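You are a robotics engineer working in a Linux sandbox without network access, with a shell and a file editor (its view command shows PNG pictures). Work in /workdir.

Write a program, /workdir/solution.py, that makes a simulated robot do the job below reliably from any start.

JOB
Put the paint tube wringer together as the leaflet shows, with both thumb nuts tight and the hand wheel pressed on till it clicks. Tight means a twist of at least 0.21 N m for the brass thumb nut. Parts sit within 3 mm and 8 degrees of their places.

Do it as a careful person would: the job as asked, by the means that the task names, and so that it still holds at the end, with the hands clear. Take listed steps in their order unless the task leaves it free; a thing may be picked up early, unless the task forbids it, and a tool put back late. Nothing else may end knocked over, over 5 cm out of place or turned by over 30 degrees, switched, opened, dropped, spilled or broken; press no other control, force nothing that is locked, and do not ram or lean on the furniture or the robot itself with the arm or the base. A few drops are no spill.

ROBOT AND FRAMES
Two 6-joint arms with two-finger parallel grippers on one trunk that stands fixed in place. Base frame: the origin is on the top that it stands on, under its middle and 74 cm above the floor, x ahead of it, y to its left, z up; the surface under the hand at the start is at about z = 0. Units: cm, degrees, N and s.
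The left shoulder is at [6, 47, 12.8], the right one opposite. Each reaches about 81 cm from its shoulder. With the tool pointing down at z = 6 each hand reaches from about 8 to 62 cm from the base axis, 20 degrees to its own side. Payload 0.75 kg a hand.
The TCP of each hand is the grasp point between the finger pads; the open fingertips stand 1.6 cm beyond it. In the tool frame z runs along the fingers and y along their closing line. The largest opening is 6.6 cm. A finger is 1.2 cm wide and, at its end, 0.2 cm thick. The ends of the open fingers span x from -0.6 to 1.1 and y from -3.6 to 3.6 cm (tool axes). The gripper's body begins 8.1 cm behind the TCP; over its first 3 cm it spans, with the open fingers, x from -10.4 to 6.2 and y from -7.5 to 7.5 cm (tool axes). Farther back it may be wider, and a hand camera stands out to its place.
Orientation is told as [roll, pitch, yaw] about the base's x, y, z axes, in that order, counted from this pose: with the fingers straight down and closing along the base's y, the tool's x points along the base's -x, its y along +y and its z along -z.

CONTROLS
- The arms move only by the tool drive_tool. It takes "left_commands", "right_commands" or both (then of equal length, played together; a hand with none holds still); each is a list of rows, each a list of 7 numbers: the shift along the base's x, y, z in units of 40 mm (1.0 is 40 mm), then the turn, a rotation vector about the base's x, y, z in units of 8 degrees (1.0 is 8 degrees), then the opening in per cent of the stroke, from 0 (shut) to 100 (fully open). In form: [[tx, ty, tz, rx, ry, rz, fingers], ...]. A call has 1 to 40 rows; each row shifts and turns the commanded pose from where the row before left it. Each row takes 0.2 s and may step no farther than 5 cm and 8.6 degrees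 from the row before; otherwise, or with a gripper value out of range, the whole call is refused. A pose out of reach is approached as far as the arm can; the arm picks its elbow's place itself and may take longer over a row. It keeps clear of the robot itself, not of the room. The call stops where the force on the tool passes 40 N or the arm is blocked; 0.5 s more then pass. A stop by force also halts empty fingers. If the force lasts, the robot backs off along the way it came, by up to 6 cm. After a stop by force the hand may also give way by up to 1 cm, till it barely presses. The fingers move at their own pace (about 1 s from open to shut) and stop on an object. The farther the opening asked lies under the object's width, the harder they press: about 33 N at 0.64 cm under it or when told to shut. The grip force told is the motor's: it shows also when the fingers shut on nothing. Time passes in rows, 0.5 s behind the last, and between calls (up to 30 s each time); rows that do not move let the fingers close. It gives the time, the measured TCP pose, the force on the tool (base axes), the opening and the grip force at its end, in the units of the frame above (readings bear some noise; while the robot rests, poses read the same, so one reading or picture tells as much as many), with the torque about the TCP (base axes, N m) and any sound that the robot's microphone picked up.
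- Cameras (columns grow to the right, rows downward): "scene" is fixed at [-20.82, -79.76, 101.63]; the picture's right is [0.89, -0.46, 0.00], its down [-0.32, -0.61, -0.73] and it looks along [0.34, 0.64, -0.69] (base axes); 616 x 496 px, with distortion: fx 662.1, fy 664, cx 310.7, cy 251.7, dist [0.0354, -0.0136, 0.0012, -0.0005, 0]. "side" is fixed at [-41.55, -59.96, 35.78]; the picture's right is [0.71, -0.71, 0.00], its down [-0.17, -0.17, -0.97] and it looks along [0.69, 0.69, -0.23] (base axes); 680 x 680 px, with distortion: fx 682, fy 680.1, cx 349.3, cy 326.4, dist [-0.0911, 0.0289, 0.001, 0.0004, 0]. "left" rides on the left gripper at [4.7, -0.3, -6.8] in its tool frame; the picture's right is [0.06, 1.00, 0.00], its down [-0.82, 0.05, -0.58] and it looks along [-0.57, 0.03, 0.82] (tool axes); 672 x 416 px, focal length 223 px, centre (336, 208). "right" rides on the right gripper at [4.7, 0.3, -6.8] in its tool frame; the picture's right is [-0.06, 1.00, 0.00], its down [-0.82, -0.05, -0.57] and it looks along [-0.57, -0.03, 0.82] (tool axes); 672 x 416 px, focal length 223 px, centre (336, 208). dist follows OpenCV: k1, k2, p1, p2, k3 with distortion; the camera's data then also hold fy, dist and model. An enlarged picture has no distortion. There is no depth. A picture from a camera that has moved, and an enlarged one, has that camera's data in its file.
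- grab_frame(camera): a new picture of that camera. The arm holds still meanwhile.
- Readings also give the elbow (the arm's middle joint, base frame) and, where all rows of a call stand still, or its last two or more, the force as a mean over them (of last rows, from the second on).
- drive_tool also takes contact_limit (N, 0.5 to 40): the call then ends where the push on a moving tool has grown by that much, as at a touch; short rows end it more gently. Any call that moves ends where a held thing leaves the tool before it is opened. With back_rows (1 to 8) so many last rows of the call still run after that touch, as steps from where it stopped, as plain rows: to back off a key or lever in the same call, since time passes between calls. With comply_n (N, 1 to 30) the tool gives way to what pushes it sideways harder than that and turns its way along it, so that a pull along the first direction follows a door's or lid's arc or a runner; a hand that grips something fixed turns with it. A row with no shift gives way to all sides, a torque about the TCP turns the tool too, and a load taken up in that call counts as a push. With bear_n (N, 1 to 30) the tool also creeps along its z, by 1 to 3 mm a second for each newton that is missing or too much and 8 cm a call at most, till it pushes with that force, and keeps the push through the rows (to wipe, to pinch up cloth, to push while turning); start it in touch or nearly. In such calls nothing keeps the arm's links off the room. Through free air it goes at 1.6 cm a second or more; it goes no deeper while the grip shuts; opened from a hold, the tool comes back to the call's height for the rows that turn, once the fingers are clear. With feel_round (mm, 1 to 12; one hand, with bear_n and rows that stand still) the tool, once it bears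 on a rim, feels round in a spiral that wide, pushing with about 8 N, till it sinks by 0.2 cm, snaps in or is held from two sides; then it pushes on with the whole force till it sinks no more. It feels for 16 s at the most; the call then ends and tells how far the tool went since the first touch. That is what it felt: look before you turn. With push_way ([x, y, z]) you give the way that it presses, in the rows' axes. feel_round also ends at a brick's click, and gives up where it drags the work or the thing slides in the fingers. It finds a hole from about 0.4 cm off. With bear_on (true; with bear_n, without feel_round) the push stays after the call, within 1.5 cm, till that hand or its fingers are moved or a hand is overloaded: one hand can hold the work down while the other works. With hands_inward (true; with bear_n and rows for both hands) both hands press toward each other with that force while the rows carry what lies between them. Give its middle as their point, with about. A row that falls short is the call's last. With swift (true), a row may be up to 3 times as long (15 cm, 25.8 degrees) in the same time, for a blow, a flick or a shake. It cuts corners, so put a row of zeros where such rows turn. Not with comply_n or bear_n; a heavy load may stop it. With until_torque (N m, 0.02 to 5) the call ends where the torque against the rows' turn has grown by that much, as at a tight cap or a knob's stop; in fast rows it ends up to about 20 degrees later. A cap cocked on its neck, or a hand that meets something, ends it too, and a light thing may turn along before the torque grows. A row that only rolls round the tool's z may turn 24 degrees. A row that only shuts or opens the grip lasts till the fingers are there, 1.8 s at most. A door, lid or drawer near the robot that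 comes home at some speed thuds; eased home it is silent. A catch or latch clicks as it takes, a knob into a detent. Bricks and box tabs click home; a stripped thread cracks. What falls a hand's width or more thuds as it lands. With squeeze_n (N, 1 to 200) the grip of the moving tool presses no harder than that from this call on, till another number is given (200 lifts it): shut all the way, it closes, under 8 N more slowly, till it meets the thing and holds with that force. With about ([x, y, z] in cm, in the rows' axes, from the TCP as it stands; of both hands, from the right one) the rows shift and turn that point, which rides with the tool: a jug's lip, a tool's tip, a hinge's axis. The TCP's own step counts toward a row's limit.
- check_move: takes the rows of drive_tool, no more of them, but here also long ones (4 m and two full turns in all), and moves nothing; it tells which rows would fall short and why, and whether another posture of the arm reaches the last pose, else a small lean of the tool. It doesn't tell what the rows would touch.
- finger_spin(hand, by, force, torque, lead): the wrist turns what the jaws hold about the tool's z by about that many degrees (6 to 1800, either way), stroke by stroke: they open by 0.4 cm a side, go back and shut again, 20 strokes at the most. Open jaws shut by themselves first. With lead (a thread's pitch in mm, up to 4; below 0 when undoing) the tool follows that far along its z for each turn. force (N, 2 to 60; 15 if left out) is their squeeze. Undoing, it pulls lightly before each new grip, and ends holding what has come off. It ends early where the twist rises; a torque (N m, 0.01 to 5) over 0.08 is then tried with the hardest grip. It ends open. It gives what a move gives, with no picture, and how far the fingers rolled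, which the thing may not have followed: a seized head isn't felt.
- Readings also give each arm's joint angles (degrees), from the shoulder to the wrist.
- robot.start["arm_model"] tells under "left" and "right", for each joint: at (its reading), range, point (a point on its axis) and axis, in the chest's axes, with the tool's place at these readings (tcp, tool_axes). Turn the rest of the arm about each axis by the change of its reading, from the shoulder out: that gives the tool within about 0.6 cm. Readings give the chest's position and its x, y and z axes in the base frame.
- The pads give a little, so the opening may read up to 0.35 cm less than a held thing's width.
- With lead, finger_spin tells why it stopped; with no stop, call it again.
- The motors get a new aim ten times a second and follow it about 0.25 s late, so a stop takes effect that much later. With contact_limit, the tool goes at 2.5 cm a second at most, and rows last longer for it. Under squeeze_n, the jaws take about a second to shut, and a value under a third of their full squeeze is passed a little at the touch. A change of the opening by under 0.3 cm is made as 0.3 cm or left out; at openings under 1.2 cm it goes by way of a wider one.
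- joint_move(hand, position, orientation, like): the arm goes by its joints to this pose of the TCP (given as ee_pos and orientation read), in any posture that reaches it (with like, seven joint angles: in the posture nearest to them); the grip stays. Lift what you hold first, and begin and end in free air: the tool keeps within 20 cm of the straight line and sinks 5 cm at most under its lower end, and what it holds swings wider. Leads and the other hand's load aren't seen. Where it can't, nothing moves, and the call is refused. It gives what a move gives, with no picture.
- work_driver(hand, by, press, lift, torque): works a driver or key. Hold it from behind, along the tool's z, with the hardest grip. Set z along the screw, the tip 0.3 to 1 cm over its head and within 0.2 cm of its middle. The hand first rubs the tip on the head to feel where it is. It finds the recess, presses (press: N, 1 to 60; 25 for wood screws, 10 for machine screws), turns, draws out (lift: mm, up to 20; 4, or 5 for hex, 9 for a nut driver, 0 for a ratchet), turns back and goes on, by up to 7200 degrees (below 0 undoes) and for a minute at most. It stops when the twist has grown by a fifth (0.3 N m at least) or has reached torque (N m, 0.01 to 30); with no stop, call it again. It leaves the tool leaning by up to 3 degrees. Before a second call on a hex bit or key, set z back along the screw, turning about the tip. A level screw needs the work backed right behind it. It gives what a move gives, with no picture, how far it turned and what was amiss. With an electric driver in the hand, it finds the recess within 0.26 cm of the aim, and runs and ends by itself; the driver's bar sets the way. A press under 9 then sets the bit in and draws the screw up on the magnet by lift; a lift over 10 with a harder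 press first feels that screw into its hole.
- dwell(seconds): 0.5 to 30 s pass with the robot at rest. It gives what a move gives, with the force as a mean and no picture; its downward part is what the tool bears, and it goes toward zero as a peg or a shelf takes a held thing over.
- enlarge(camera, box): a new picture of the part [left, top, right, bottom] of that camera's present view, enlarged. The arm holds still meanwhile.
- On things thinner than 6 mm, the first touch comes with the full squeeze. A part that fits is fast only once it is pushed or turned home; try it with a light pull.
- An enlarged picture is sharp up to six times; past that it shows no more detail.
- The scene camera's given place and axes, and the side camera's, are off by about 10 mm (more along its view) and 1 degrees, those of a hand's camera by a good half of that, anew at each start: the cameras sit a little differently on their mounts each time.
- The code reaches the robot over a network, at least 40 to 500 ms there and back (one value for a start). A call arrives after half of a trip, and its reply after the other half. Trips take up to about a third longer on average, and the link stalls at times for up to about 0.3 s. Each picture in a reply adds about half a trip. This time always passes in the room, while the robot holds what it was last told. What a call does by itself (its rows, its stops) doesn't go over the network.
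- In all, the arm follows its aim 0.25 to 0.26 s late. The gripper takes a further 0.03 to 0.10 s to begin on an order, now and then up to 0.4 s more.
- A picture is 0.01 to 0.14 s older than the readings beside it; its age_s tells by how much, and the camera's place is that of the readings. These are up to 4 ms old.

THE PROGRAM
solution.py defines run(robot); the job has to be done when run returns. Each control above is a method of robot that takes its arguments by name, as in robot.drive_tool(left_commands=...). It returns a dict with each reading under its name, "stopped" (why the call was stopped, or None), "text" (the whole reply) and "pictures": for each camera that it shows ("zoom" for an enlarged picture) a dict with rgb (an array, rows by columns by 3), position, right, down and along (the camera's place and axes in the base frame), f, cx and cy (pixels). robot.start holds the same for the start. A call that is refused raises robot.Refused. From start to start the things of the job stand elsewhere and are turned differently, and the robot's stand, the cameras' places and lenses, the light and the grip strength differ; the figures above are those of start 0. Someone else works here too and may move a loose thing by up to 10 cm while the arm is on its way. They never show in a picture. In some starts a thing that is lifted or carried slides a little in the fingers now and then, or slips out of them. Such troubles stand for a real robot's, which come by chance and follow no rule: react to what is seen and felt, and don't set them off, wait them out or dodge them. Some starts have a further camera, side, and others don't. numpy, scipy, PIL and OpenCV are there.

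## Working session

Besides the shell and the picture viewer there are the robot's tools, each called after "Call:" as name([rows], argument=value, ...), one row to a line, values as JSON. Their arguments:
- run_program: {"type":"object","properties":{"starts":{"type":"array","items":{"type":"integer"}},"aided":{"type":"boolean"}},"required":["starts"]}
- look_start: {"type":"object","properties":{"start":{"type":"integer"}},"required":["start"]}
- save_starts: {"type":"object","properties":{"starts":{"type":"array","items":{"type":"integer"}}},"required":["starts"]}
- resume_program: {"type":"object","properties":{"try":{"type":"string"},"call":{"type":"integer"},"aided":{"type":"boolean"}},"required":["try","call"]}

Start 0 reads:
clock: 0.0
left_ee_pos: [26.96, 23.04, 32.33]
left_orientation: [0.4, 0.4, 0.0]
left_contact_force: [0.9, 0.0, 0.1]
left_ft_torque: [0.03, 0.0, 0.01]
left_width: 6.59
left_finger_force: 0.1
left_joint angles: [48.8, -4.8, 0.0, 77.1, 0.1, 108.2, 48.8]
left_elbow: [8.3, 44.4, 43.22]
right_ee_pos: [35.12, -4.87, 22.73]
right_orientation: [-0.8, 0.5, 0.1]
right_contact_force: [0.4, 0.3, 0.3]
right_ft_torque: [0.01, -0.02, -0.02]
right_width: 6.59
right_finger_force: 0.1
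right_joint angles: [55.4, 38.4, 0.0, 31.9, 0.0, 110.6, 55.3]
right_elbow: [19.28, -27.8, 32.62]
chest position: [0.02, -0.02, 12.8]
chest axes: [[1.0, 0.0, 0.0], [0.0, 1.0, 0.0], [0.0, 0.0, 1.0]]
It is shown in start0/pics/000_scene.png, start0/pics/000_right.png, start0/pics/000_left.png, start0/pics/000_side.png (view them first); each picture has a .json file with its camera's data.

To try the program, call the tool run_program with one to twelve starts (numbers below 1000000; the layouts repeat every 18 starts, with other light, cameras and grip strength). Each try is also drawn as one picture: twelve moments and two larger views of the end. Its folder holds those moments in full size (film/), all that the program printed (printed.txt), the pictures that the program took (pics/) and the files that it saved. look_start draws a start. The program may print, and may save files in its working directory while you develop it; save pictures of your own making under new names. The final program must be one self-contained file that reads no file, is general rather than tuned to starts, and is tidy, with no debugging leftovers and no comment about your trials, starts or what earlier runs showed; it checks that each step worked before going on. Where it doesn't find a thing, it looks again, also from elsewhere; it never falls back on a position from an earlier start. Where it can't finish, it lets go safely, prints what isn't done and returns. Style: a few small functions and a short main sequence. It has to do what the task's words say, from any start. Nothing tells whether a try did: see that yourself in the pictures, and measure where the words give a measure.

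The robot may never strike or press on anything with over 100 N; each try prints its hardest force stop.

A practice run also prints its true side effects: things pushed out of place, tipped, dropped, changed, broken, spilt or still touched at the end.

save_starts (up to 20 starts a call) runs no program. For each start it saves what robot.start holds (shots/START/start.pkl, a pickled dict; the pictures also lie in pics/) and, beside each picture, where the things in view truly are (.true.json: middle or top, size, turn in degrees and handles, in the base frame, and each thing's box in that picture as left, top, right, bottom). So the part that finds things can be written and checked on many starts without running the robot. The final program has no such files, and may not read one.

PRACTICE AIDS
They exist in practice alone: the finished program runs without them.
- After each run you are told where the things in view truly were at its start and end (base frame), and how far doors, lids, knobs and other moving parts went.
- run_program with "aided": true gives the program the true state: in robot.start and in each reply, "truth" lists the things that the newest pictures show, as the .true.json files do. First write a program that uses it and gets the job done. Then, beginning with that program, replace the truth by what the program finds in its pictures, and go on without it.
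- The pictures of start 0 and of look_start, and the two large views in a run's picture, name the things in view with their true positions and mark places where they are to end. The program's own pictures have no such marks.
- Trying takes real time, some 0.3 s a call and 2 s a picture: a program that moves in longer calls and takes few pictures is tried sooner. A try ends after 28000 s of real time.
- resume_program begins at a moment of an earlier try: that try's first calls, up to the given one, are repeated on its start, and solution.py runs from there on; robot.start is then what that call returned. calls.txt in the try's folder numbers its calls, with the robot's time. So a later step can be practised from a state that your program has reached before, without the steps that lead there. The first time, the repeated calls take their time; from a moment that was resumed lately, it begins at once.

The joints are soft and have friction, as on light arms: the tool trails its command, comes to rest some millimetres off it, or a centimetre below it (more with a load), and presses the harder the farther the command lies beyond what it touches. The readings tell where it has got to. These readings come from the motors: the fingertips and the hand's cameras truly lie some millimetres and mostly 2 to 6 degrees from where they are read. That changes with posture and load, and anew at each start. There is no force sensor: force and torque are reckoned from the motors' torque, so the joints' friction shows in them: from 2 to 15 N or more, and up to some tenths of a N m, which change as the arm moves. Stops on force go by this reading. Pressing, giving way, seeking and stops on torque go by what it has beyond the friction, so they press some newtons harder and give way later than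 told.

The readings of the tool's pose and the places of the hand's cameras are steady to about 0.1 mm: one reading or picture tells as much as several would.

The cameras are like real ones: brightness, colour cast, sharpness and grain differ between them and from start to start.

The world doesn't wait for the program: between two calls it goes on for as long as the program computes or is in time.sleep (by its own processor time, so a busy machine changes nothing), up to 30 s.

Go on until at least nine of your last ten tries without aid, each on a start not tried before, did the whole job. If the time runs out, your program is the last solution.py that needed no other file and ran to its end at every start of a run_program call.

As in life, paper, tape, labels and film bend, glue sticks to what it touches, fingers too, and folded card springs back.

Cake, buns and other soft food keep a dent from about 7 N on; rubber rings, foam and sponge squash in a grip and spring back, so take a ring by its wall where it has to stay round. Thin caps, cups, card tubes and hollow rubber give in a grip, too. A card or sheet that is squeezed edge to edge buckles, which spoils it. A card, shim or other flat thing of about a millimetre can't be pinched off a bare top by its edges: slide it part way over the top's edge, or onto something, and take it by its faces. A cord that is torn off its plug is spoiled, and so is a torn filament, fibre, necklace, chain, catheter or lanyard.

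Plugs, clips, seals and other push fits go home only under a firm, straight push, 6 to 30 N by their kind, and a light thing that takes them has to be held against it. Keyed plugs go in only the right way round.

```bash
cd /workdir; ls -laR . | head -60; cat start0/pics/*.json | head -150; nproc; free -g; python3 -V
```

```text
.:
total 16
drwxr-xr-x  4 agent agent 4096 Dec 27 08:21 .
drwxr-xr-x 22 root  root  4096 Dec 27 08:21 ..
drwxr-xr-x  2 agent agent 4096 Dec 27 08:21 pics
drwxr-xr-x  3 agent agent 4096 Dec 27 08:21 start0

./pics:
total 8
drwxr-xr-x 2 agent agent 4096 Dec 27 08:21 .
drwxr-xr-x 4 agent agent 4096 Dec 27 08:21 ..

./start0:
total 12
drwxr-xr-x 3 agent agent 4096 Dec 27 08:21 .
drwxr-xr-x 4 agent agent 4096 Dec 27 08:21 ..
drwxr-xr-x 2 agent agent 4096 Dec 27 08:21 pics

./start0/pics:
total 1820
drwxr-xr-x 2 agent agent   4096 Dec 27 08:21 .
drwxr-xr-x 3 agent agent   4096 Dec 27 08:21 ..
-rw-r--r-- 1 agent agent    194 Jan  1  1970 000_left.json
-rw-r--r-- 1 agent agent 425725 Jan  1  1970 000_left.png
-rw-r--r-- 1 agent agent    196 Jan  1  1970 000_right.json
-rw-r--r-- 1 agent agent 360764 Jan  1  1970 000_right.png
-rw-r--r-- 1 agent agent    276 Jan  1  1970 000_scene.json
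-rw-r--r-- 1 agent agent 434464 Jan  1  1970 000_scene.png
-rw-r--r-- 1 agent agent    273 Jan  1  1970 000_side.json
-rw-r--r-- 1 agent agent 609921 Jan  1  1970 000_side.png
{"position": [22.31, 22.7, 39.26], "right": [-0.0575, 0.9983, 0.0077], "down": [0.8201, 0.0428, 0.5707], "along": [0.5694, 0.0391, -0.8211], "f": 222.6, "cx": 336.0, "cy": 208.0, "age_s": 0.035}{"position": [30.37, -4.41, 29.67], "right": [0.0608, 0.9981, -0.0141], "down": [0.8214, -0.042, 0.5688], "along": [0.5671, -0.0462, -0.8224], "f": 222.6, "cx": 336.0, "cy": 208.0, "age_s": 0.033}{"position": [-20.82, -79.76, 101.63], "right": [0.8867, -0.4623, 0.0], "down": [-0.3174, -0.6088, -0.727], "along": [0.3361, 0.6447, -0.6866], "f": 662.1, "cx": 310.7, "cy": 251.7, "fy": 664.0, "dist": [0.0354, -0.0136, 0.0012, -0.0005, 0], "model": "radial", "age_s": 0.037}{"position": [-41.55, -59.96, 35.78], "right": [0.7065, -0.7077, 0.0], "down": [-0.1659, -0.1656, -0.9721], "along": [0.688, 0.6868, -0.2344], "f": 682.0, "cx": 349.3, "cy": 326.4, "fy": 680.1, "dist": [-0.0911, 0.0289, 0.001, 0.0004, 0], "model": "radial", "age_s": 0.041}2
               total        used        free      shared  buff/cache   available
Mem:               3           0           3           0           0           3
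Swap:              0           0           0
Python 3.13.15
```

View /workdir/start0/pics/000_scene.png

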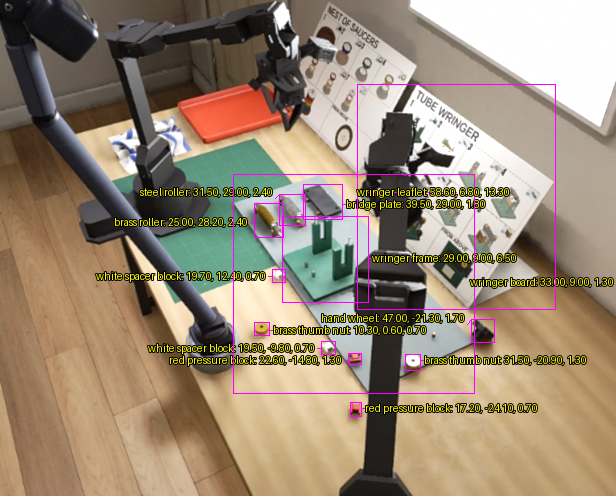

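View /workdir/start0/pics/000_right.png

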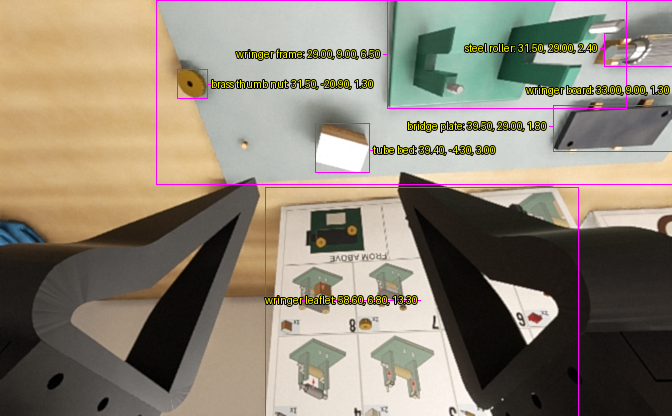

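View /workdir/start0/pics/000_left.png

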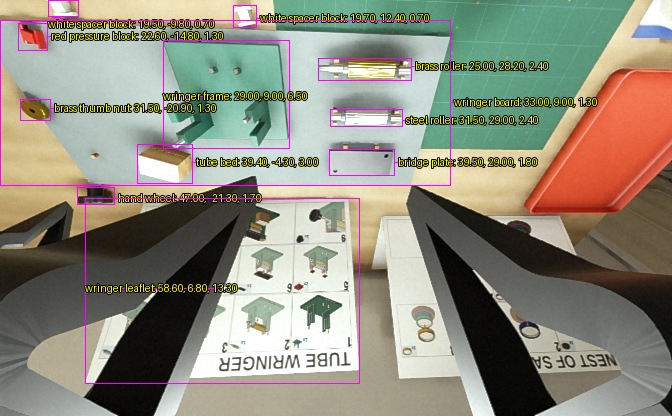

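View /workdir/start0/pics/000_side.png

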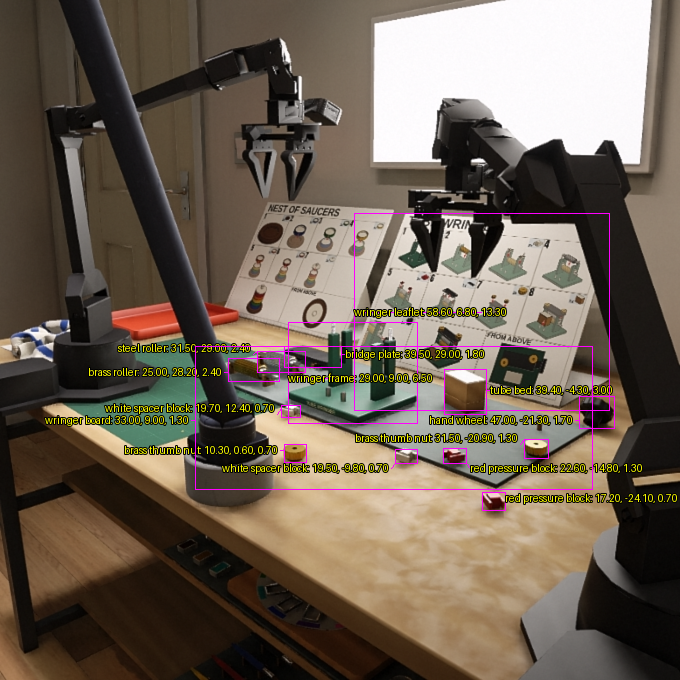

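Call:
save_starts(starts=[0,1,2,3,4,5,6,7,8,9,10,11,12,13,14,15,16,17])

```text
shots/0: start.pkl, pics/000_scene.true.json, pics/000_right.true.json, pics/000_left.true.json, pics/000_side.true.json
shots/1: start.pkl, pics/000_scene.true.json, pics/000_right.true.json, pics/000_left.true.json, pics/000_side.true.json
shots/2: start.pkl, pics/000_scene.true.json, pics/000_right.true.json, pics/000_left.true.json, pics/000_side.true.json
shots/3: start.pkl, pics/000_scene.true.json, pics/000_right.true.json, pics/000_left.true.json, pics/000_side.true.json
shots/4: start.pkl, pics/000_scene.true.json, pics/000_right.true.json, pics/000_left.true.json, pics/000_side.true.json
shots/5: start.pkl, pics/000_scene.true.json, pics/000_right.true.json, pics/000_left.true.json, pics/000_side.true.json
shots/6: start.pkl, pics/000_scene.true.json, pics/000_right.true.json, pics/000_left.true.json, pics/000_side.true.json
shots/7: start.pkl, pics/000_scene.true.json, pics/000_right.true.json, pics/000_left.true.json, pics/000_side.true.json
shots/8: start.pkl, pics/000_scene.true.json, pics/000_right.true.json, pics/000_left.true.json, pics/000_side.true.json
shots/9: start.pkl, pics/000_scene.true.json, pics/000_right.true.json, pics/000_left.true.json, pics/000_side.true.json
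shots/10: start.pkl, pics/000_scene.true.json, pics/000_right.true.json, pics/000_left.true.json, pics/000_side.true.json
shots/11: start.pkl, pics/000_scene.true.json, pics/000_right.true.json, pics/000_left.true.json, pics/000_side.true.json
shots/12: start.pkl, pics/000_scene.true.json, pics/000_right.true.json, pics/000_left.true.json, pics/000_side.true.json
shots/13: start.pkl, pics/000_scene.true.json, pics/000_right.true.json, pics/000_left.true.json, pics/000_side.true.json
shots/14: start.pkl, pics/000_scene.true.json, pics/000_right.true.json, pics/000_left.true.json, pics/000_side.true.json
shots/15: start.pkl, pics/000_scene.true.json, pics/000_right.true.json, pics/000_left.true.json, pics/000_side.true.json
shots/16: start.pkl, pics/000_scene.true.json, pics/000_right.true.json, pics/000_left.true.json, pics/000_side.true.json
shots/17: start.pkl, pics/000_scene.true.json, pics/000_right.true.json, pics/000_left.true.json, pics/000_side.true.json
```

```bash
cd /workdir; ls shots shots/0 shots/0/pics; cat shots/0/pics/*scene*.true.json; python3 -c "
import pickle
d=pickle.load(open('shots/0/start.pkl','rb'))
for k,v in d.items():
    if k=='pictures':
        for c,p in v.items(): print(c,{a:(b if a!='rgb' else b.shape) for a,b in p.items()})
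    else: print(k,':',v)
"; pip list 2>/dev/null
```

```text
shots:
0
1
10
11
12
13
14
15
16
17
2
3
4
5
6
7
8
9

shots/0:
pics
start.pkl

shots/0/pics:
000_left.json
000_left.png
000_left.true.json
000_right.json
000_right.png
000_right.true.json
000_scene.json
000_scene.png
000_scene.true.json
000_side.json
000_side.png
000_side.true.json
{"time_s": 0.0, "things": [{"name": "brass roller", "centre": [25.0, 28.2, 2.4], "size": [2.5, 2.5, 12.9], "yaw": -54.0, "tilt": 90, "foot_top_z": [1.2, 3.6], "box": [254, 203, 283, 237]}, {"name": "steel roller", "centre": [31.5, 29.0, 2.4], "size": [2.5, 2.5, 11.2], "yaw": -55.0, "tilt": 90, "foot_top_z": [1.2, 3.6], "box": [279, 194, 305, 225]}, {"name": "white spacer block", "centre": [19.7, 12.4, 0.7], "size": [1.7, 2.1, 1.4], "yaw": 11.0, "tilt": 0, "foot_top_z": [0.0, 1.4], "box": [272, 269, 285, 282]}, {"name": "red pressure block", "centre": [22.6, -14.8, 1.3], "size": [1.7, 2.1, 1.4], "yaw": -112.0, "tilt": 0, "foot_top_z": [0.6, 2.0], "box": [348, 353, 361, 364]}, {"name": "white spacer block", "centre": [19.5, -9.8, 0.7], "size": [1.7, 2.1, 1.4], "yaw": -176.0, "tilt": 0, "foot_top_z": [0.0, 1.4], "box": [321, 341, 335, 354]}, {"name": "red pressure block", "centre": [17.2, -24.1, 0.7], "size": [1.7, 2.1, 1.4], "yaw": 146.0, "tilt": 0, "foot_top_z": [0.0, 1.4], "box": [350, 402, 361, 416]}, {"name": "bridge plate", "centre": [39.5, 29.0, 1.8], "size": [11.4, 4.6, 0.8], "yaw": -90.0, "tilt": 0, "foot_top_z": [1.4, 2.2], "box": [303, 184, 342, 219]}, {"name": "tube bed", "centre": [39.4, -4.3, 3.0], "size": [5.6, 3.4, 4.8], "yaw": -109.0, "tilt": 0, "foot_top_z": [0.6, 5.4]}, {"name": "brass thumb nut", "centre": [10.3, 0.6, 0.7], "size": [2.8, 2.8, 1.4], "yaw": -158.0, "tilt": 0, "foot_top_z": [0.0, 1.4], "box": [254, 322,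 269, 335]}, {"name": "brass thumb nut", "centre": [31.5, -20.9, 1.3], "size": [2.8, 2.8, 1.4], "yaw": 115.0, "tilt": 0, "foot_top_z": [0.6, 2.0], "box": [405, 354, 420, 370]}, {"name": "hand wheel", "centre": [47.0, -21.3, 1.7], "size": [4.7, 4.7, 3.0], "yaw": 150.0, "tilt": 53, "foot_top_z": [-1.6, 5.1], "box": [471, 319, 494, 342]}, {"name": "wringer frame", "centre": [29.0, 9.0, 6.5], "size": [15.0, 13.0, 11.7], "yaw": -90.0, "tilt": 0, "foot_top_z": [0.6, 12.3], "box": [282, 216, 368, 302]}, {"name": "wringer board", "centre": [33.0, 9.0, 1.3], "size": [62.0, 24.0, 2.6], "yaw": -90.0, "tilt": 0, "foot_top_z": [0.0, 2.6], "box": [233, 174, 474, 393]}, {"name": "wringer leaflet", "centre": [58.6, 6.8, 13.3], "size": [42.0, 19.3, 26.5], "yaw": -88.0, "tilt": 0, "foot_top_z": [0.0, 26.5], "box": [357, 84, 555, 309]}]}stopped : None
text : clock: 0.0
left_ee_pos: [26.96, 23.04, 32.33]
left_orientation: [0.4, 0.4, 0.0]
left_contact_force: [0.9, 0.0, 0.1]
left_ft_torque: [0.03, 0.0, 0.01]
left_width: 6.59
left_finger_force: 0.1
left_joint angles: [48.8, -4.8, 0.0, 77.1, 0.1, 108.2, 48.8]
left_elbow: [8.3, 44.4, 43.22]
right_ee_pos: [35.12, -4.87, 22.73]
right_orientation: [-0.8, 0.5, 0.1]
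right_contact_force: [0.4, 0.3, 0.3]
right_ft_torque: [0.01, -0.02, -0.02]
right_width: 6.59
right_finger_force: 0.1
right_joint angles: [55.4, 38.4, 0.0, 31.9, 0.0, 110.6, 55.3]
right_elbow: [19.28, -27.8, 32.62]
chest position: [0.02, -0.02, 12.8]
chest axes: [[1.0, 0.0, 0.0], [0.0, 1.0, 0.0], [0.0, 0.0, 1.0]]
clock : 0.0
left_ee_pos : [26.96, 23.04, 32.33]
left_orientation : [0.4, 0.4, 0.0]
left_contact_force : [0.9, 0.0, 0.1]
left_ft_torque : [0.03, 0.0, 0.01]
left_width : 6.59
left_finger_force : 0.1
left_joint angles : [48.8, -4.8, 0.0, 77.1, 0.1, 108.2, 48.8]
left_elbow : [8.3, 44.4, 43.22]
right_ee_pos : [35.12, -4.87, 22.73]
right_orientation : [-0.8, 0.5, 0.1]
right_contact_force : [0.4, 0.3, 0.3]
right_ft_torque : [0.01, -0.02, -0.02]
right_width : 6.59
right_finger_force : 0.1
right_joint angles : [55.4, 38.4, 0.0, 31.9, 0.0, 110.6, 55.3]
right_elbow : [19.28, -27.8, 32.62]
chest position : [0.02, -0.02, 12.8]
chest axes : [[1.0, 0.0, 0.0], [0.0, 1.0, 0.0], [0.0, 0.0, 1.0]]
scene {'position': array([-20.82, -79.76, 101.63]), 'right': array([ 0.8867, -0.4623,  0.    ]), 'down': array([-0.3174, -0.6088, -0.727 ]), 'along': array([ 0.3361,  0.6447, -0.6866]), 'f': 662.1, 'cx': 310.7, 'cy': 251.7, 'fy': 664.0, 'dist': array([ 0.0354, -0.0136,  0.0012, -0.0005,  0.    ]), 'model': 'radial', 'age_s': 0.037, 'rgb': (496, 616, 3)}
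right {'position': array([30.37, -4.41, 29.67]), 'right': array([ 0.0608,  0.9981, -0.0141]), 'down': array([ 0.8214, -0.042 ,  0.5688]), 'along': array([ 0.5671, -0.0462, -0.8224]), 'f': 222.6, 'cx': 336.0, 'cy': 208.0, 'age_s': 0.033, 'rgb': (416, 672, 3)}
left {'position': array([22.31, 22.7 , 39.26]), 'right': array([-0.0575,  0.9983,  0.0077]), 'down': array([0.8201, 0.0428, 0.5707]), 'along': array([ 0.5694,  0.0391, -0.8211]), 'f': 222.6, 'cx': 336.0, 'cy': 208.0, 'age_s': 0.035, 'rgb': (416, 672, 3)}
side {'position': array([-41.55, -59.96,  35.78]), 'right': array([ 0.7065, -0.7077,  0.    ]), 'down': array([-0.1659, -0.1656, -0.9721]), 'along': array([ 0.688 ,  0.6868, -0.2344]), 'f': 682.0, 'cx': 349.3, 'cy': 326.4, 'fy': 680.1, 'dist': array([-0.0911,  0.0289,  0.001 ,  0.0004,  0.    ]), 'model': 'radial', 'age_s': 0.041, 'rgb': (680, 680, 3)}
arm_model : {'left': {'at': [48.79, -4.77, 0.0, 77.11, 0.07, 108.23, 48.76], 'range': [[-175.0, 175.0], [-104.0, 70.0], [0.0, 0.0], [2.0, 178.0], [-175.0, 175.0], [-105.0, 126.0], [-175.0, 175.0]], 'point': [[6.0, 47.0, -4.8], [6.0, 47.0, 0.0], [6.0, 47.0, 0.0], [8.26, 44.41, 30.4], [20.82, 30.08, 36.46], [27.1, 22.91, 39.5], [27.02, 22.98, 29.03]], 'axis': [[0.0, 0.0, -1.0], [0.7523, 0.6588, 0.0], [0.0, 0.0, 0.0], [0.7523, 0.6588, 0.0], [-0.6277, 0.7168, -0.3035], [0.7526, 0.6585, -0.0012], [0.0074, -0.0067, 1.0]], 'slides': [False, False, False, False, False, False, False], 'tcp': [26.96, 23.04, 19.53], 'tool_axes': [[-1.0, 0.0001, 0.0066], [0.0001, 1.0, 0.0067], [-0.0066, 0.0067, -1.0]]}, 'right': {'at': [55.36, 38.44, 0.0, 31.91, 0.02, 110.64, 55.26], 'range': [[-175.0, 175.0], [-104.0, 70.0], [0.0, 0.0], [2.0, 178.0], [-175.0, 175.0], [-105.0, 126.0], [-175.0, 175.0]], 'point': [[6.0, -47.0, -4.8], [6.0, -47.0, 0.0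], [6.0, -47.0, 0.0], [19.25, -27.82, 19.8], [29.96, -12.32, 26.53], [35.31, -4.57, 29.89], [35.2, -4.72, 19.41]], 'axis': [[0.0, 0.0, 1.0], [-0.8228, 0.5684, 0.0], [0.0, 0.0, 0.0], [-0.8228, 0.5684, 0.0], [0.5353, 0.7749, 0.3363], [-0.8228, 0.5683, 0.0003], [-0.0101, -0.0141, -0.9999]], 'slides': [False, False, False, False, False, False, False], 'tcp': [35.12, -4.85, 9.92], 'tool_axes': [[-1.0, -0.0011, 0.0093], [-0.0012, 0.9999, -0.0141], [-0.0093, -0.0141, -0.9999]]}}
```

```bash
cd /workdir; python3 -c "
import json,glob
for s in range(18):
    th={}
    L=[]
    for f in sorted(glob.glob(f'shots/{s}/pics/*.true.json')):
        for t in json.load(open(f))['things']:
            k=(t['name'],tuple(t['centre']))
            if k not in th: th[k]=t
    print('== start',s, len(glob.glob(f'shots/{s}/pics/*.png')))
    for k in sorted(th): 
        t=th[k]; print('  ',t['name'],t['centre'],t['size'],t['yaw'],t['tilt'])
"; python3 -c "
import numpy, scipy, cv2, PIL; print(numpy.__version__, scipy.__version__, cv2.__version__, PIL.__version__)
import importlib
for m in ['matplotlib','sklearn','torch','numba','mujoco','skimage']:
    try: importlib.import_module(m); print(m,'ok')
    except Exception as e: print(m,'no')
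"; which gcc g++ cc
```

```text
== start 0 4
   brass roller [25.0, 28.2, 2.4] [2.5, 2.5, 12.9] -54.0 90
   brass thumb nut [10.3, 0.6, 0.7] [2.8, 2.8, 1.4] -158.0 0
   brass thumb nut [31.5, -20.9, 1.3] [2.8, 2.8, 1.4] 115.0 0
   bridge plate [39.5, 29.0, 1.8] [11.4, 4.6, 0.8] -90.0 0
   hand wheel [47.0, -21.3, 1.7] [4.7, 4.7, 3.0] 150.0 53
   red pressure block [17.2, -24.1, 0.7] [1.7, 2.1, 1.4] 146.0 0
   red pressure block [22.6, -14.8, 1.3] [1.7, 2.1, 1.4] -112.0 0
   steel roller [31.5, 29.0, 2.4] [2.5, 2.5, 11.2] -55.0 90
   tube bed [39.4, -4.3, 3.0] [5.6, 3.4, 4.8] -109.0 0
   white spacer block [19.5, -9.8, 0.7] [1.7, 2.1, 1.4] -176.0 0
   white spacer block [19.7, 12.4, 0.7] [1.7, 2.1, 1.4] 11.0 0
   wringer board [33.0, 9.0, 1.3] [62.0, 24.0, 2.6] -90.0 0
   wringer frame [29.0, 9.0, 6.5] [15.0, 13.0, 11.7] -90.0 0
   wringer leaflet [58.6, 6.8, 13.3] [42.0, 19.3, 26.5] -88.0 0
== start 1 4
   brass roller [25.0, 28.2, 2.4] [2.5, 2.5, 12.9] -54.0 90
   brass thumb nut [12.6, 3.7, 0.7] [2.8, 2.8, 1.4] 175.0 0
   brass thumb nut [31.8, -20.8, 1.3] [2.8, 2.8, 1.4] -15.0 0
   bridge plate [39.5, 29.0, 1.8] [11.4, 4.6, 0.8] -90.0 0
   hand wheel [37.3, -17.9, 2.1] [4.7, 4.7, 3.0] -2.0 0
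   red pressure block [10.0, -13.7, 0.7] [1.7, 2.1, 1.4] 137.0 0
   red pressure block [11.5, -23.8, 0.7] [1.7, 2.1, 1.4] -179.0 0
   steel roller [31.5, 29.0, 2.4] [2.5, 2.5, 11.2] -56.0 90
   tube bed [41.1, -6.0, 3.0] [5.6, 3.4, 4.8] -70.0 0
   white spacer block [17.0, 3.4, 0.7] [1.7, 2.1, 1.4] -153.0 0
   white spacer block [20.1, -9.5, 0.8] [1.7, 2.1, 1.4] -100.0 16
   wringer board [33.0, 9.0, 1.3] [62.0, 24.0, 2.6] -90.0 0
   wringer frame [29.0, 9.0, 6.5] [15.0, 13.0, 11.7] -90.0 0
   wringer leaflet [57.9, -1.2, 13.3] [42.0, 19.3, 26.5] -88.0 0
== start 2 4
   brass roller [20.0, 23.2, 2.4] [2.5, 2.5, 12.9] -56.0 90
   brass thumb nut [6.7, -7.9, 0.7] [2.8, 2.8, 1.4] -59.0 0
   brass thumb nut [25.7, -28.0, 0.8] [2.8, 2.8, 1.4] -71.0 6
   bridge plate [34.5, 24.0, 1.8] [11.4, 4.6, 0.8] -90.0 0
   hand wheel [36.2, -20.3, 2.1] [4.7, 4.7, 3.0] -85.0 0
   red pressure block [7.2, -23.2, 0.7] [1.7, 2.1, 1.4] -146.0 0
   red pressure block [22.3, -33.0, 0.7] [1.7, 2.1, 1.4] -173.0 0
   saucer leaflet [57.9, 51.5, 13.3] [42.0, 19.3, 26.5] -90.0 0
   steel roller [26.5, 24.0, 2.4] [2.5, 2.5, 11.2] -58.0 90
   tube bed [37.8, 11.4, 3.0] [5.6, 3.4, 4.8] -95.0 0
   white spacer block [24.3, 15.7, 1.3] [1.7, 2.1, 1.4] 107.0 0
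   white spacer block [28.2, -10.9, 1.3] [1.7, 2.1, 1.4] 5.0 0
   wringer board [28.0, 4.0, 1.3] [62.0, 24.0, 2.6] -90.0 0
   wringer frame [24.0, 4.0, 6.5] [15.0, 13.0, 11.7] -90.0 0
   wringer leaflet [54.3, 2.4, 13.3] [42.0, 19.3, 26.5] -84.0 0
== start 3 4
   brass roller [20.0, 23.2, 2.4] [2.5, 2.5, 12.9] -56.0 90
   brass thumb nut [1.8, -18.4, 0.7] [2.8, 2.8, 1.4] -30.0 0
   brass thumb nut [28.6, -6.4, 1.3] [2.8, 2.8, 1.4] 81.0 0
   bridge plate [34.5, 24.0, 1.8] [11.4, 4.6, 0.8] -90.0 0
   hand wheel [39.3, -24.6, 2.1] [4.7, 4.7, 3.0] -102.0 0
   red pressure block [15.0, -29.8, 0.7] [1.7, 2.1, 1.4] 52.0 0
   red pressure block [23.9, -23.6, 1.3] [1.7, 2.1, 1.4] -50.0 0
   steel roller [26.5, 24.0, 2.4] [2.5, 2.5, 11.2] -57.0 90
   tube bed [34.9, 7.7, 3.0] [5.6, 3.4, 4.8] 1.0 0
   white spacer block [15.0, 2.7, 0.8] [1.7, 2.1, 1.4] -150.0 16
   white spacer block [25.6, -12.8, 1.3] [1.7, 2.1, 1.4] 33.0 0
   wringer board [28.0, 4.0, 1.3] [62.0, 24.0, 2.6] -90.0 0
   wringer frame [24.0, 4.0, 6.5] [15.0, 13.0, 11.7] -90.0 0
   wringer leaflet [54.1, -1.0, 13.3] [42.0, 19.3, 26.5] -92.0 0
== start 4 4
   brass roller [25.0, 28.2, 2.4] [2.5, 2.5, 12.9] -55.0 90
   brass thumb nut [13.9, -11.7, 0.7] [2.8, 2.8, 1.4] 105.0 0
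   brass thumb nut [29.6, -2.0, 1.3] [2.8, 2.8, 1.4] -119.0 0
   bridge plate [39.5, 29.0, 1.8] [11.4, 4.6, 0.8] -90.0 0
   hand wheel [46.7, -23.1, 1.7] [4.7, 4.7, 3.0] -113.0 53
   red pressure block [18.3, -21.0, 0.7] [1.7, 2.1, 1.4] 179.0 0
   red pressure block [31.3, -11.9, 1.3] [1.7, 2.1, 1.4] -102.0 0
   steel roller [31.5, 29.0, 2.4] [2.5, 2.5, 11.2] -56.0 90
   tube bed [42.1, 3.0, 3.0] [5.6, 3.4, 4.8] 81.0 0
   white spacer block [13.1, 3.3, 0.7] [1.7, 2.1, 1.4] -155.0 0
   white spacer block [20.6, -8.3, 1.1] [1.7, 2.1, 1.4] 70.0 37
   wringer board [33.0, 9.0, 1.3] [62.0, 24.0, 2.6] -90.0 0
   wringer frame [29.0, 9.0, 6.5] [15.0, 13.0, 11.7] -90.0 0
   wringer leaflet [57.9, 11.2, 13.3] [42.0, 19.3, 26.5] -92.0 0
== start 5 4
   brass roller [20.0, 23.2, 2.4] [2.5, 2.5, 12.9] -54.0 90
   brass thumb nut [23.1, -8.3, 1.3] [2.8, 2.8, 1.4] -170.0 0
   brass thumb nut [24.1, -26.5, 1.3] [2.8, 2.8, 1.4] 169.0 0
   bridge plate [34.5, 24.0, 1.8] [11.4, 4.6, 0.8] -90.0 0
   hand wheel [39.0, -21.5, 2.1] [4.7, 4.7, 3.0] -156.0 0
   red pressure block [16.5, -29.9, 0.7] [1.7, 2.1, 1.4] -71.0 0
   red pressure block [23.1, -33.1, 0.7] [1.7, 2.1, 1.4] 174.0 0
   steel roller [26.5, 24.0, 2.4] [2.5, 2.5, 11.2] -55.0 90
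   tube bed [34.2, 3.3, 3.0] [5.6, 3.4, 4.8] 75.0 0
   white spacer block [8.2, -4.0, 0.7] [1.7, 2.1, 1.4] -133.0 0
   white spacer block [17.7, -13.2, 1.3] [1.7, 2.1, 1.4] -35.0 0
   wringer board [28.0, 4.0, 1.3] [62.0, 24.0, 2.6] -90.0 0
   wringer frame [24.0, 4.0, 6.5] [15.0, 13.0, 11.7] -90.0 0
   wringer leaflet [54.9, 1.6, 13.3] [42.0, 19.3, 26.5] -90.0 0
== start 6 4
   brass roller [25.0, 23.2, 2.4] [2.5, 2.5, 12.9] -54.0 90
   brass thumb nut [28.5, -6.7, 1.3] [2.8, 2.8, 1.4] -170.0 0
   brass thumb nut [31.2, -26.2, 1.3] [2.8, 2.8, 1.4] -17.0 0
   bridge plate [39.5, 24.0, 1.8] [11.4, 4.6, 0.8] -90.0 0
   hand wheel [36.3, -18.1, 2.1] [4.7, 4.7, 3.0] -13.0 0
   red pressure block [6.0, -21.9, 0.7] [1.7, 2.1, 1.4] -129.0 0
   red pressure block [19.6, -20.6, 0.9] [1.7, 2.1, 1.4] 24.0 90
   steel roller [31.5, 24.0, 2.4] [2.5, 2.5, 11.2] -55.0 90
   tube bed [40.1, -1.7, 3.0] [5.6, 3.4, 4.8] 48.0 0
   white spacer block [16.5, -4.3, 0.7] [1.7, 2.1, 1.4] 165.0 0
   white spacer block [20.1, -14.9, 0.9] [1.7, 2.1, 1.4] -159.0 37
   wringer board [33.0, 4.0, 1.3] [62.0, 24.0, 2.6] -90.0 0
   wringer frame [29.0, 4.0, 6.5] [15.0, 13.0, 11.7] -90.0 0
   wringer leaflet [58.4, -3.2, 13.3] [42.0, 19.3, 26.5] -94.0 0
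== start 7 4
   brass roller [25.0, 28.2, 2.4] [2.5, 2.5, 12.9] -55.0 90
   brass thumb nut [12.0, 4.1, 0.7] [2.8, 2.8, 1.4] 138.0 0
   brass thumb nut [31.1, -14.4, 1.3] [2.8, 2.8, 1.4] 122.0 0
   bridge plate [39.5, 29.0, 1.8] [11.4, 4.6, 0.8] -90.0 0
   hand wheel [44.0, -17.1, 2.1] [4.7, 4.7, 3.0] -56.0 0
   red pressure block [12.2, -13.4, 0.7] [1.7, 2.1, 1.4] -82.0 0
   red pressure block [12.8, -28.5, 0.7] [1.7, 2.1, 1.4] 23.0 0
   steel roller [31.5, 29.0, 2.4] [2.5, 2.5, 11.2] -56.0 90
   tube bed [38.3, -8.8, 3.0] [5.6, 3.4, 4.8] 20.0 0
   white spacer block [20.2, -6.0, 0.8] [1.7, 2.1, 1.4] -173.0 16
   white spacer block [31.0, -8.8, 1.3] [1.7, 2.1, 1.4] -36.0 0
   wringer board [33.0, 9.0, 1.3] [62.0, 24.0, 2.6] -90.0 0
   wringer frame [29.0, 9.0, 6.5] [15.0, 13.0, 11.7] -90.0 0
   wringer leaflet [58.1, 9.5, 13.3] [42.0, 19.3, 26.5] -92.0 0
== start 8 4
   brass roller [20.0, 23.2, 2.4] [2.5, 2.5, 12.9] -53.0 90
   brass thumb nut [18.1, -7.9, 1.3] [2.8, 2.8, 1.4] 100.0 0
   brass thumb nut [29.4, -18.4, 1.3] [2.8, 2.8, 1.4] -79.0 0
   bridge plate [34.5, 24.0, 1.8] [11.4, 4.6, 0.8] -90.0 0
   hand wheel [36.7, -28.4, 1.7] [4.7, 4.7, 3.0] 152.0 53
   red pressure block [9.6, -29.8, 0.7] [1.7, 2.1, 1.4] -167.0 0
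   red pressure block [25.6, -24.0, 1.3] [1.7, 2.1, 1.4] 152.0 0
   steel roller [26.5, 24.0, 2.4] [2.5, 2.5, 11.2] -54.0 90
   tube bed [36.4, -15.6, 3.0] [5.6, 3.4, 4.8] -147.0 0
   white spacer block [13.4, -9.0, 0.7] [1.7, 2.1, 1.4] -179.0 0
   white spacer block [19.5, -13.7, 1.3] [1.7, 2.1, 1.4] -90.0 0
   wringer board [28.0, 4.0, 1.3] [62.0, 24.0, 2.6] -90.0 0
   wringer frame [24.0, 4.0, 6.5] [15.0, 13.0, 11.7] -90.0 0
   wringer leaflet [51.5, 4.0, 13.3] [42.0, 19.3, 26.5] -90.0 0
== start 9 4
   brass roller [25.0, 28.2, 2.4] [2.5, 2.5, 12.9] -53.0 90
   brass thumb nut [25.5, -3.2, 1.3] [2.8, 2.8, 1.4] -46.0 0
   brass thumb nut [34.6, -24.9, 0.7] [2.8, 2.8, 1.4] -122.0 0
   bridge plate [39.5, 29.0, 1.8] [11.4, 4.6, 0.8] -90.0 0
   hand wheel [50.0, -23.3, 1.5] [4.7, 4.7, 3.0] 155.0 0
   red pressure block [23.6, -21.5, 1.3] [1.7, 2.1, 1.4] 42.0 0
   red pressure block [29.8, -23.5, 0.9] [1.7, 2.1, 1.4] -99.0 90
   steel roller [31.5, 29.0, 2.4] [2.5, 2.5, 11.2] -54.0 90
   tube bed [38.1, -3.4, 3.0] [5.6, 3.4, 4.8] -32.0 0
   white spacer block [16.8, -3.1, 0.7] [1.7, 2.1, 1.4] -172.0 0
   white spacer block [30.2, -9.2, 1.3] [1.7, 2.1, 1.4] -90.0 0
   wringer board [33.0, 9.0, 1.3] [62.0, 24.0, 2.6] -90.0 0
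   wringer frame [29.0, 9.0, 6.5] [15.0, 13.0, 11.7] -90.0 0
   wringer leaflet [59.2, 3.9, 13.3] [42.0, 19.3, 26.5] -94.0 0
== start 10 4
   brass roller [25.0, 28.2, 2.4] [2.5, 2.5, 12.9] -54.0 90
   brass thumb nut [16.1, -6.1, 0.7] [2.8, 2.8, 1.4] 77.0 0
   brass thumb nut [29.7, -16.9, 1.3] [2.8, 2.8, 1.4] -88.0 0
   bridge plate [39.5, 29.0, 1.8] [11.4, 4.6, 0.8] -90.0 0
   hand wheel [37.4, -21.4, 2.1] [4.7, 4.7, 3.0] -92.0 0
   red pressure block [11.2, -10.6, 0.7] [1.7, 2.1, 1.4] 161.0 0
   red pressure block [13.9, -27.2, 0.7] [1.7, 2.1, 1.4] -119.0 0
   steel roller [31.5, 29.0, 2.4] [2.5, 2.5, 11.2] -56.0 90
   tube bed [40.2, 2.1, 3.0] [5.6, 3.4, 4.8] -93.0 0
   white spacer block [14.4, 1.2, 0.7] [1.7, 2.1, 1.4] 40.0 0
   white spacer block [46.4, -15.7, 0.9] [1.7, 2.1, 1.4] 172.0 90
   wringer board [33.0, 9.0, 1.3] [62.0, 24.0, 2.6] -90.0 0
   wringer frame [29.0, 9.0, 6.5] [15.0, 13.0, 11.7] -90.0 0
   wringer leaflet [59.2, 9.6, 13.3] [42.0, 19.3, 26.5] -86.0 0
== start 11 4
   brass roller [25.0, 28.2, 2.4] [2.5, 2.5, 12.9] -56.0 90
   brass thumb nut [10.8, 4.0, 0.7] [2.8, 2.8, 1.4] -74.0 0
   brass thumb nut [34.7, -13.9, 1.3] [2.8, 2.8, 1.4] 66.0 0
   bridge plate [39.5, 29.0, 1.8] [11.4, 4.6, 0.8] -90.0 0
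   hand wheel [41.6, -21.8, 2.1] [4.7, 4.7, 3.0] -87.0 0
   red pressure block [24.6, -26.3, 0.7] [1.7, 2.1, 1.4] 91.0 0
   red pressure block [33.6, -24.1, 0.7] [1.7, 2.1, 1.4] -75.0 0
   steel roller [31.5, 29.0, 2.4] [2.5, 2.5, 11.2] -57.0 90
   tube bed [41.9, 3.4, 3.0] [5.6, 3.4, 4.8] -90.0 0
   white spacer block [18.0, 9.4, 0.7] [1.7, 2.1, 1.4] 151.0 0
   white spacer block [41.1, -13.8, 1.3] [1.7, 2.1, 1.4] 24.0 0
   wringer board [33.0, 9.0, 1.3] [62.0, 24.0, 2.6] -90.0 0
   wringer frame [29.0, 9.0, 6.5] [15.0, 13.0, 11.7] -90.0 0
   wringer leaflet [58.7, 2.1, 13.3] [42.0, 19.3, 26.5] -92.0 0
== start 12 4
   brass roller [25.0, 28.2, 2.4] [2.5, 2.5, 12.9] -53.0 90
   brass thumb nut [8.9, -12.6, 0.7] [2.8, 2.8, 1.4] -120.0 0
   brass thumb nut [24.1, -3.0, 1.3] [2.8, 2.8, 1.4] 14.0 0
   bridge plate [39.5, 29.0, 1.8] [11.4, 4.6, 0.8] -90.0 0
   hand wheel [35.6, -21.4, 2.1] [4.7, 4.7, 3.0] 100.0 0
   red pressure block [7.2, -17.8, 0.7] [1.7, 2.1, 1.4] 45.0 0
   red pressure block [28.3, -25.8, 0.7] [1.7, 2.1, 1.4] 117.0 0
   steel roller [31.5, 29.0, 2.4] [2.5, 2.5, 11.2] -55.0 90
   tube bed [38.8, -11.7, 3.0] [5.6, 3.4, 4.8] -138.0 0
   white spacer block [11.3, 4.5, 0.7] [1.7, 2.1, 1.4] -120.0 0
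   white spacer block [27.8, -7.6, 1.3] [1.7, 2.1, 1.4] -117.0 0
   wringer board [33.0, 9.0, 1.3] [62.0, 24.0, 2.6] -90.0 0
   wringer frame [29.0, 9.0, 6.5] [15.0, 13.0, 11.7] -90.0 0
   wringer leaflet [58.4, 8.2, 13.3] [42.0, 19.3, 26.5] -93.0 0
== start 13 4
   brass roller [20.0, 23.2, 2.4] [2.5, 2.5, 12.9] -56.0 90
   brass thumb nut [10.4, -3.0, 0.7] [2.8, 2.8, 1.4] -18.0 0
   brass thumb nut [27.6, -29.9, 0.7] [2.8, 2.8, 1.4] 4.0 0
   bridge plate [34.5, 24.0, 1.8] [11.4, 4.6, 0.8] -90.0 0
   hand wheel [35.2, -21.0, 2.1] [4.7, 4.7, 3.0] -107.0 0
   red pressure block [5.1, -21.5, 0.7] [1.7, 2.1, 1.4] -123.0 0
   red pressure block [10.3, -17.7, 0.7] [1.7, 2.1, 1.4] 43.0 0
   saucer leaflet [57.9, 51.5, 13.3] [42.0, 19.3, 26.5] -90.0 0
   steel roller [26.5, 24.0, 2.4] [2.5, 2.5, 11.2] -57.0 90
   tube bed [36.6, -4.4, 3.0] [5.6, 3.4, 4.8] -115.0 0
   white spacer block [12.9, 5.6, 0.7] [1.7, 2.1, 1.4] -80.0 0
   white spacer block [28.3, -11.9, 1.3] [1.7, 2.1, 1.4] -105.0 0
   wringer board [28.0, 4.0, 1.3] [62.0, 24.0, 2.6] -90.0 0
   wringer frame [24.0, 4.0, 6.5] [15.0, 13.0, 11.7] -90.0 0
   wringer leaflet [54.7, 2.2, 13.3] [42.0, 19.3, 26.5] -86.0 0
== start 14 4
   brass roller [25.0, 28.2, 2.4] [2.5, 2.5, 12.9] -54.0 90
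   brass thumb nut [4.6, 7.2, 0.7] [2.8, 2.8, 1.4] -103.0 0
   brass thumb nut [29.7, -18.6, 1.3] [2.8, 2.8, 1.4] 116.0 0
   bridge plate [39.5, 29.0, 1.8] [11.4, 4.6, 0.8] -90.0 0
   hand wheel [42.0, -24.7, 1.7] [4.7, 4.7, 3.0] -156.0 53
   red pressure block [20.2, -11.9, 0.8] [1.7, 2.1, 1.4] -13.0 16
   red pressure block [25.6, -25.4, 0.7] [1.7, 2.1, 1.4] -103.0 0
   steel roller [31.5, 29.0, 2.4] [2.5, 2.5, 11.2] -56.0 90
   tube bed [40.2, 8.4, 3.0] [5.6, 3.4, 4.8] -97.0 0
   white spacer block [29.8, -4.1, 1.3] [1.7, 2.1, 1.4] -81.0 0
   white spacer block [32.3, -9.3, 1.3] [1.7, 2.1, 1.4] -150.0 0
   wringer board [33.0, 9.0, 1.3] [62.0, 24.0, 2.6] -90.0 0
   wringer frame [29.0, 9.0, 6.5] [15.0, 13.0, 11.7] -90.0 0
   wringer leaflet [58.7, 1.1, 13.3] [42.0, 19.3, 26.5] -84.0 0
== start 15 4
   brass roller [20.0, 23.2, 2.4] [2.5, 2.5, 12.9] -55.0 90
   brass thumb nut [28.1, -11.3, 1.3] [2.8, 2.8, 1.4] -110.0 0
   brass thumb nut [29.9, -34.0, 0.7] [2.8, 2.8, 1.4] 74.0 0
   bridge plate [34.5, 24.0, 1.8] [11.4, 4.6, 0.8] -90.0 0
   hand wheel [32.8, -19.1, 2.1] [4.7, 4.7, 3.0] 33.0 0
   red pressure block [6.5, -22.3, 0.7] [1.7, 2.1, 1.4] 173.0 0
   red pressure block [16.3, -18.4, 1.3] [1.7, 2.1, 1.4] 149.0 0
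   steel roller [26.5, 24.0, 2.4] [2.5, 2.5, 11.2] -57.0 90
   tube bed [37.0, -11.4, 3.0] [5.6, 3.4, 4.8] -90.0 0
   white spacer block [12.5, -4.3, 0.7] [1.7, 2.1, 1.4] 79.0 0
   white spacer block [39.8, -26.1, 1.3] [1.7, 2.1, 1.4] -65.0 0
   wringer board [28.0, 4.0, 1.3] [62.0, 24.0, 2.6] -90.0 0
   wringer frame [24.0, 4.0, 6.5] [15.0, 13.0, 11.7] -90.0 0
   wringer leaflet [55.0, 6.1, 13.3] [42.0, 19.3, 26.5] -86.0 0
== start 16 4
   brass roller [20.0, 23.2, 2.4] [2.5, 2.5, 12.9] -55.0 90
   brass thumb nut [14.9, -10.6, 0.8] [2.8, 2.8, 1.4] -2.0 5
   brass thumb nut [28.5, -19.3, 1.3] [2.8, 2.8, 1.4] 62.0 0
   bridge plate [34.5, 24.0, 1.8] [11.4, 4.6, 0.8] -90.0 0
   hand wheel [39.2, -24.5, 2.1] [4.7, 4.7, 3.0] 62.0 0
   red pressure block [8.7, -25.6, 0.7] [1.7, 2.1, 1.4] -114.0 0
   red pressure block [27.0, -25.1, 1.3] [1.7, 2.1, 1.4] -161.0 0
   steel roller [26.5, 24.0, 2.4] [2.5, 2.5, 11.2] -56.0 90
   tube bed [36.7, 1.4, 3.0] [5.6, 3.4, 4.8] 52.0 0
   white spacer block [13.2, 2.5, 0.7] [1.7, 2.1, 1.4] -118.0 0
   white spacer block [22.5, -14.8, 1.3] [1.7, 2.1, 1.4] 21.0 0
   wringer board [28.0, 4.0, 1.3] [62.0, 24.0, 2.6] -90.0 0
   wringer frame [24.0, 4.0, 6.5] [15.0, 13.0, 11.7] -90.0 0
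   wringer leaflet [54.8, -5.7, 13.3] [42.0, 19.3, 26.5] -93.0 0
== start 17 4
   brass roller [25.0, 28.2, 2.4] [2.5, 2.5, 12.9] -56.0 90
   brass thumb nut [13.1, 4.3, 0.7] [2.8, 2.8, 1.4] 32.0 0
   brass thumb nut [16.9, -15.5, 0.7] [2.8, 2.8, 1.4] 172.0 0
   bridge plate [39.5, 29.0, 1.8] [11.4, 4.6, 0.8] -90.0 0
   hand wheel [42.3, -16.8, 2.1] [4.7, 4.7, 3.0] -46.0 0
   red pressure block [17.0, -25.6, 0.7] [1.7, 2.1, 1.4] -13.0 0
   red pressure block [27.2, -26.6, 0.7] [1.7, 2.1, 1.4] 21.0 0
   saucer leaflet [62.8, 56.5, 13.3] [42.0, 19.3, 26.5] -90.0 0
   steel roller [31.5, 29.0, 2.4] [2.5, 2.5, 11.2] -57.0 90
   tube bed [41.6, 13.9, 3.0] [5.6, 3.4, 4.8] 97.0 0
   white spacer block [20.5, -4.6, 1.1] [1.7, 2.1, 1.4] -109.0 35
   white spacer block [21.3, -9.3, 1.3] [1.7, 2.1, 1.4] -76.0 0
   wringer board [33.0, 9.0, 1.3] [62.0, 24.0, 2.6] -90.0 0
   wringer frame [29.0, 9.0, 6.5] [15.0, 13.0, 11.7] -90.0 0
   wringer leaflet [60.0, 4.7, 13.3] [42.0, 19.3, 26.5] -91.0 0
2.3.5 1.16.1 4.12.0 12.3.0
matplotlib no
sklearn no
torch no
numba no
mujoco ok
skimage nowhich: no gcc in (/usr/local/sbin:/usr/local/bin:/usr/sbin:/usr/bin:/sbin:/bin)
which: no g++ in (/usr/local/sbin:/usr/local/bin:/usr/sbin:/usr/bin:/sbin:/bin)
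which: no cc in (/usr/local/sbin:/usr/local/bin:/usr/sbin:/usr/bin:/sbin:/bin)
```

```bash
cd /workdir; cat > solution.py <<'E'
import numpy as np
def run(robot):
    print([a for a in dir(robot) if not a.startswith('_')])
    r=robot.drive_tool(right_commands=[[-0.5,-1,0.3,0,0,0,100]]*6,left_commands=[[-0.3,0.5,0.1,0,0,0,100]]*6)
    print(r['text']); print(list(r.keys())); print(r['pictures'].keys())
    robot.grab_frame(camera='side')
    robot.enlarge(camera='side',box=[350,200,620,420])
    for b in ([370,220,490,300],[480,220,600,310],[360,280,490,360],[470,290,600,410],[280,310,430,430]):
        robot.enlarge(camera='side',box=b)
    robot.enlarge(camera='scene',box=[360,80,560,310])
    robot.enlarge(camera='scene',box=[240,170,400,310])
    r=robot.enlarge(camera='left',box=[0,0,336,208])
    print(r['text'])
    print({k:v for k,v in r['pictures']['zoom'].items() if k!='rgb'},r['pictures']['zoom']['rgb'].shape)
E
```

```text
(no output)
```

Call:
run_program(starts=[0], aided=true)

```text
start 0: the program ran to its end; ended at 3 s after 11 calls; force stops 0; side effects: none; picture: runs/002_start0/film.png
truly, at the start (base frame, cm): brass roller middle [25.0, 28.2, 2.4], turned -54.0 degrees; steel roller middle [31.5, 29.0, 2.4], turned -55.0 degrees; white spacer block middle [19.7, 12.4, 0.7], turned 11.0 degrees; red pressure block middle [22.6, -14.8, 1.3], turned -112.0 degrees; white spacer block middle [19.5, -9.8, 0.7], turned -176.0 degrees; red pressure block middle [17.2, -24.1, 0.7], turned 146.0 degrees; bridge plate middle [39.5, 29.0, 1.8], turned -90.0 degrees; tube bed middle [39.4, -4.3, 3.0], turned -109.0 degrees; brass thumb nut middle [10.3, 0.6, 0.7], turned -158.0 degrees; brass thumb nut middle [31.5, -20.9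, 1.3], turned 115.0 degrees; hand wheel middle [47.0, -21.3, 1.7], turned 150.0 degrees; wringer frame middle [29.0, 9.0, 6.5], turned -90.0 degrees; wringer board middle [33.0, 9.0, 1.3], turned -90.0 degrees; wringer leaflet middle [58.6, 6.8, 13.3], turned -88.0 degrees
truly, at the end (base frame, cm): brass roller middle [25.0, 28.2, 2.4], turned -54.0 degrees; steel roller middle [31.5, 29.0, 2.4], turned -55.0 degrees; white spacer block middle [19.7, 12.4, 0.7], turned 11.0 degrees; red pressure block middle [22.6, -14.8, 1.3], turned -112.0 degrees; white spacer block middle [19.5, -9.8, 0.7], turned -176.0 degrees; red pressure block middle [17.2, -24.1, 0.7], turned 146.0 degrees; bridge plate middle [39.5, 29.0, 1.8], turned -90.0 degrees; tube bed middle [39.4, -4.3, 3.0], turned -109.0 degrees; brass thumb nut middle [10.3, 0.6, 0.7], turned -158.0 degrees; brass thumb nut middle [31.5, -20.9, 1.3], turned 115.0 degrees; hand wheel middle [47.0, -21.3, 1.7], turned 150.0 degrees; wringer frame middle [29.0, 9.0, 6.5], turned -90.0 degrees; wringer board middle [33.0, 9.0, 1.3], turned -90.0 degrees
['Refused', 'start']
clock: 1.8
left_ee_pos: [20.04, 34.89, 34.89]
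left_orientation: [0.1, 0.3, -0.1]
left_contact_force: [4.0, -4.9, 6.8]
left_ft_torque: [-0.18, -0.18, 0.04]
left_width: 6.59
left_finger_force: 0.0
left_joint angles: [40.6, -27.4, 0.0, 92.4, 0.2, 115.4, 40.6]
left_elbow: [-0.5, 52.6, 42.22]
right_ee_pos: [23.17, -28.43, 30.71]
right_orientation: [-0.1, 0.3, 0.0]
right_contact_force: [4.3, 5.7, 5.2]
right_ft_torque: [0.12, -0.18, -0.05]
right_width: 6.59
right_finger_force: 0.1
right_joint angles: [47.1, -18.1, 0.0, 93.5, 0.2, 104.8, 47.1]
right_elbow: [3.51, -49.7, 43.21]
left joints allow a turn about the tool's z of: [210.0, -130.0]
right joints allow a turn about the tool's z of: [120.0, -220.0]
chest position: [0.02, -0.02, 12.8]
chest axes: [[1.0, 0.0, 0.0], [0.0, 1.0, 0.0], [0.0, 0.0, 1.0]]
['stopped', 'text', 'clock', 'left_ee_pos', 'left_orientation', 'left_contact_force', 'left_ft_torque', 'left_width', 'left_finger_force', 'left_joint angles', 'left_elbow', 'right_ee_pos', 'right_orientation', 'right_contact_force', 'right_ft_torque', 'right_width', 'right_finger_force', 'right_joint angles', 'right_elbow', "left joints allow a turn about the tool's z of", "right joints allow a turn about the tool's z of", 'chest position', 'chest axes', 'truth', 'pictures']
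dict_keys([])
2.00 times; it has an f, cx and cy of its own
{'position': array([15.35, 34.64, 41.8 ]), 'right': array([-0.0563,  0.9984,  0.0038]), 'down': array([0.8201, 0.0441, 0.5705]), 'along': array([ 0.5695,  0.0353, -0.8213]), 'f': 445.3, 'cx': 672.0, 'cy': 416.0, 'age_s': 0.048} (416, 672, 3)
```

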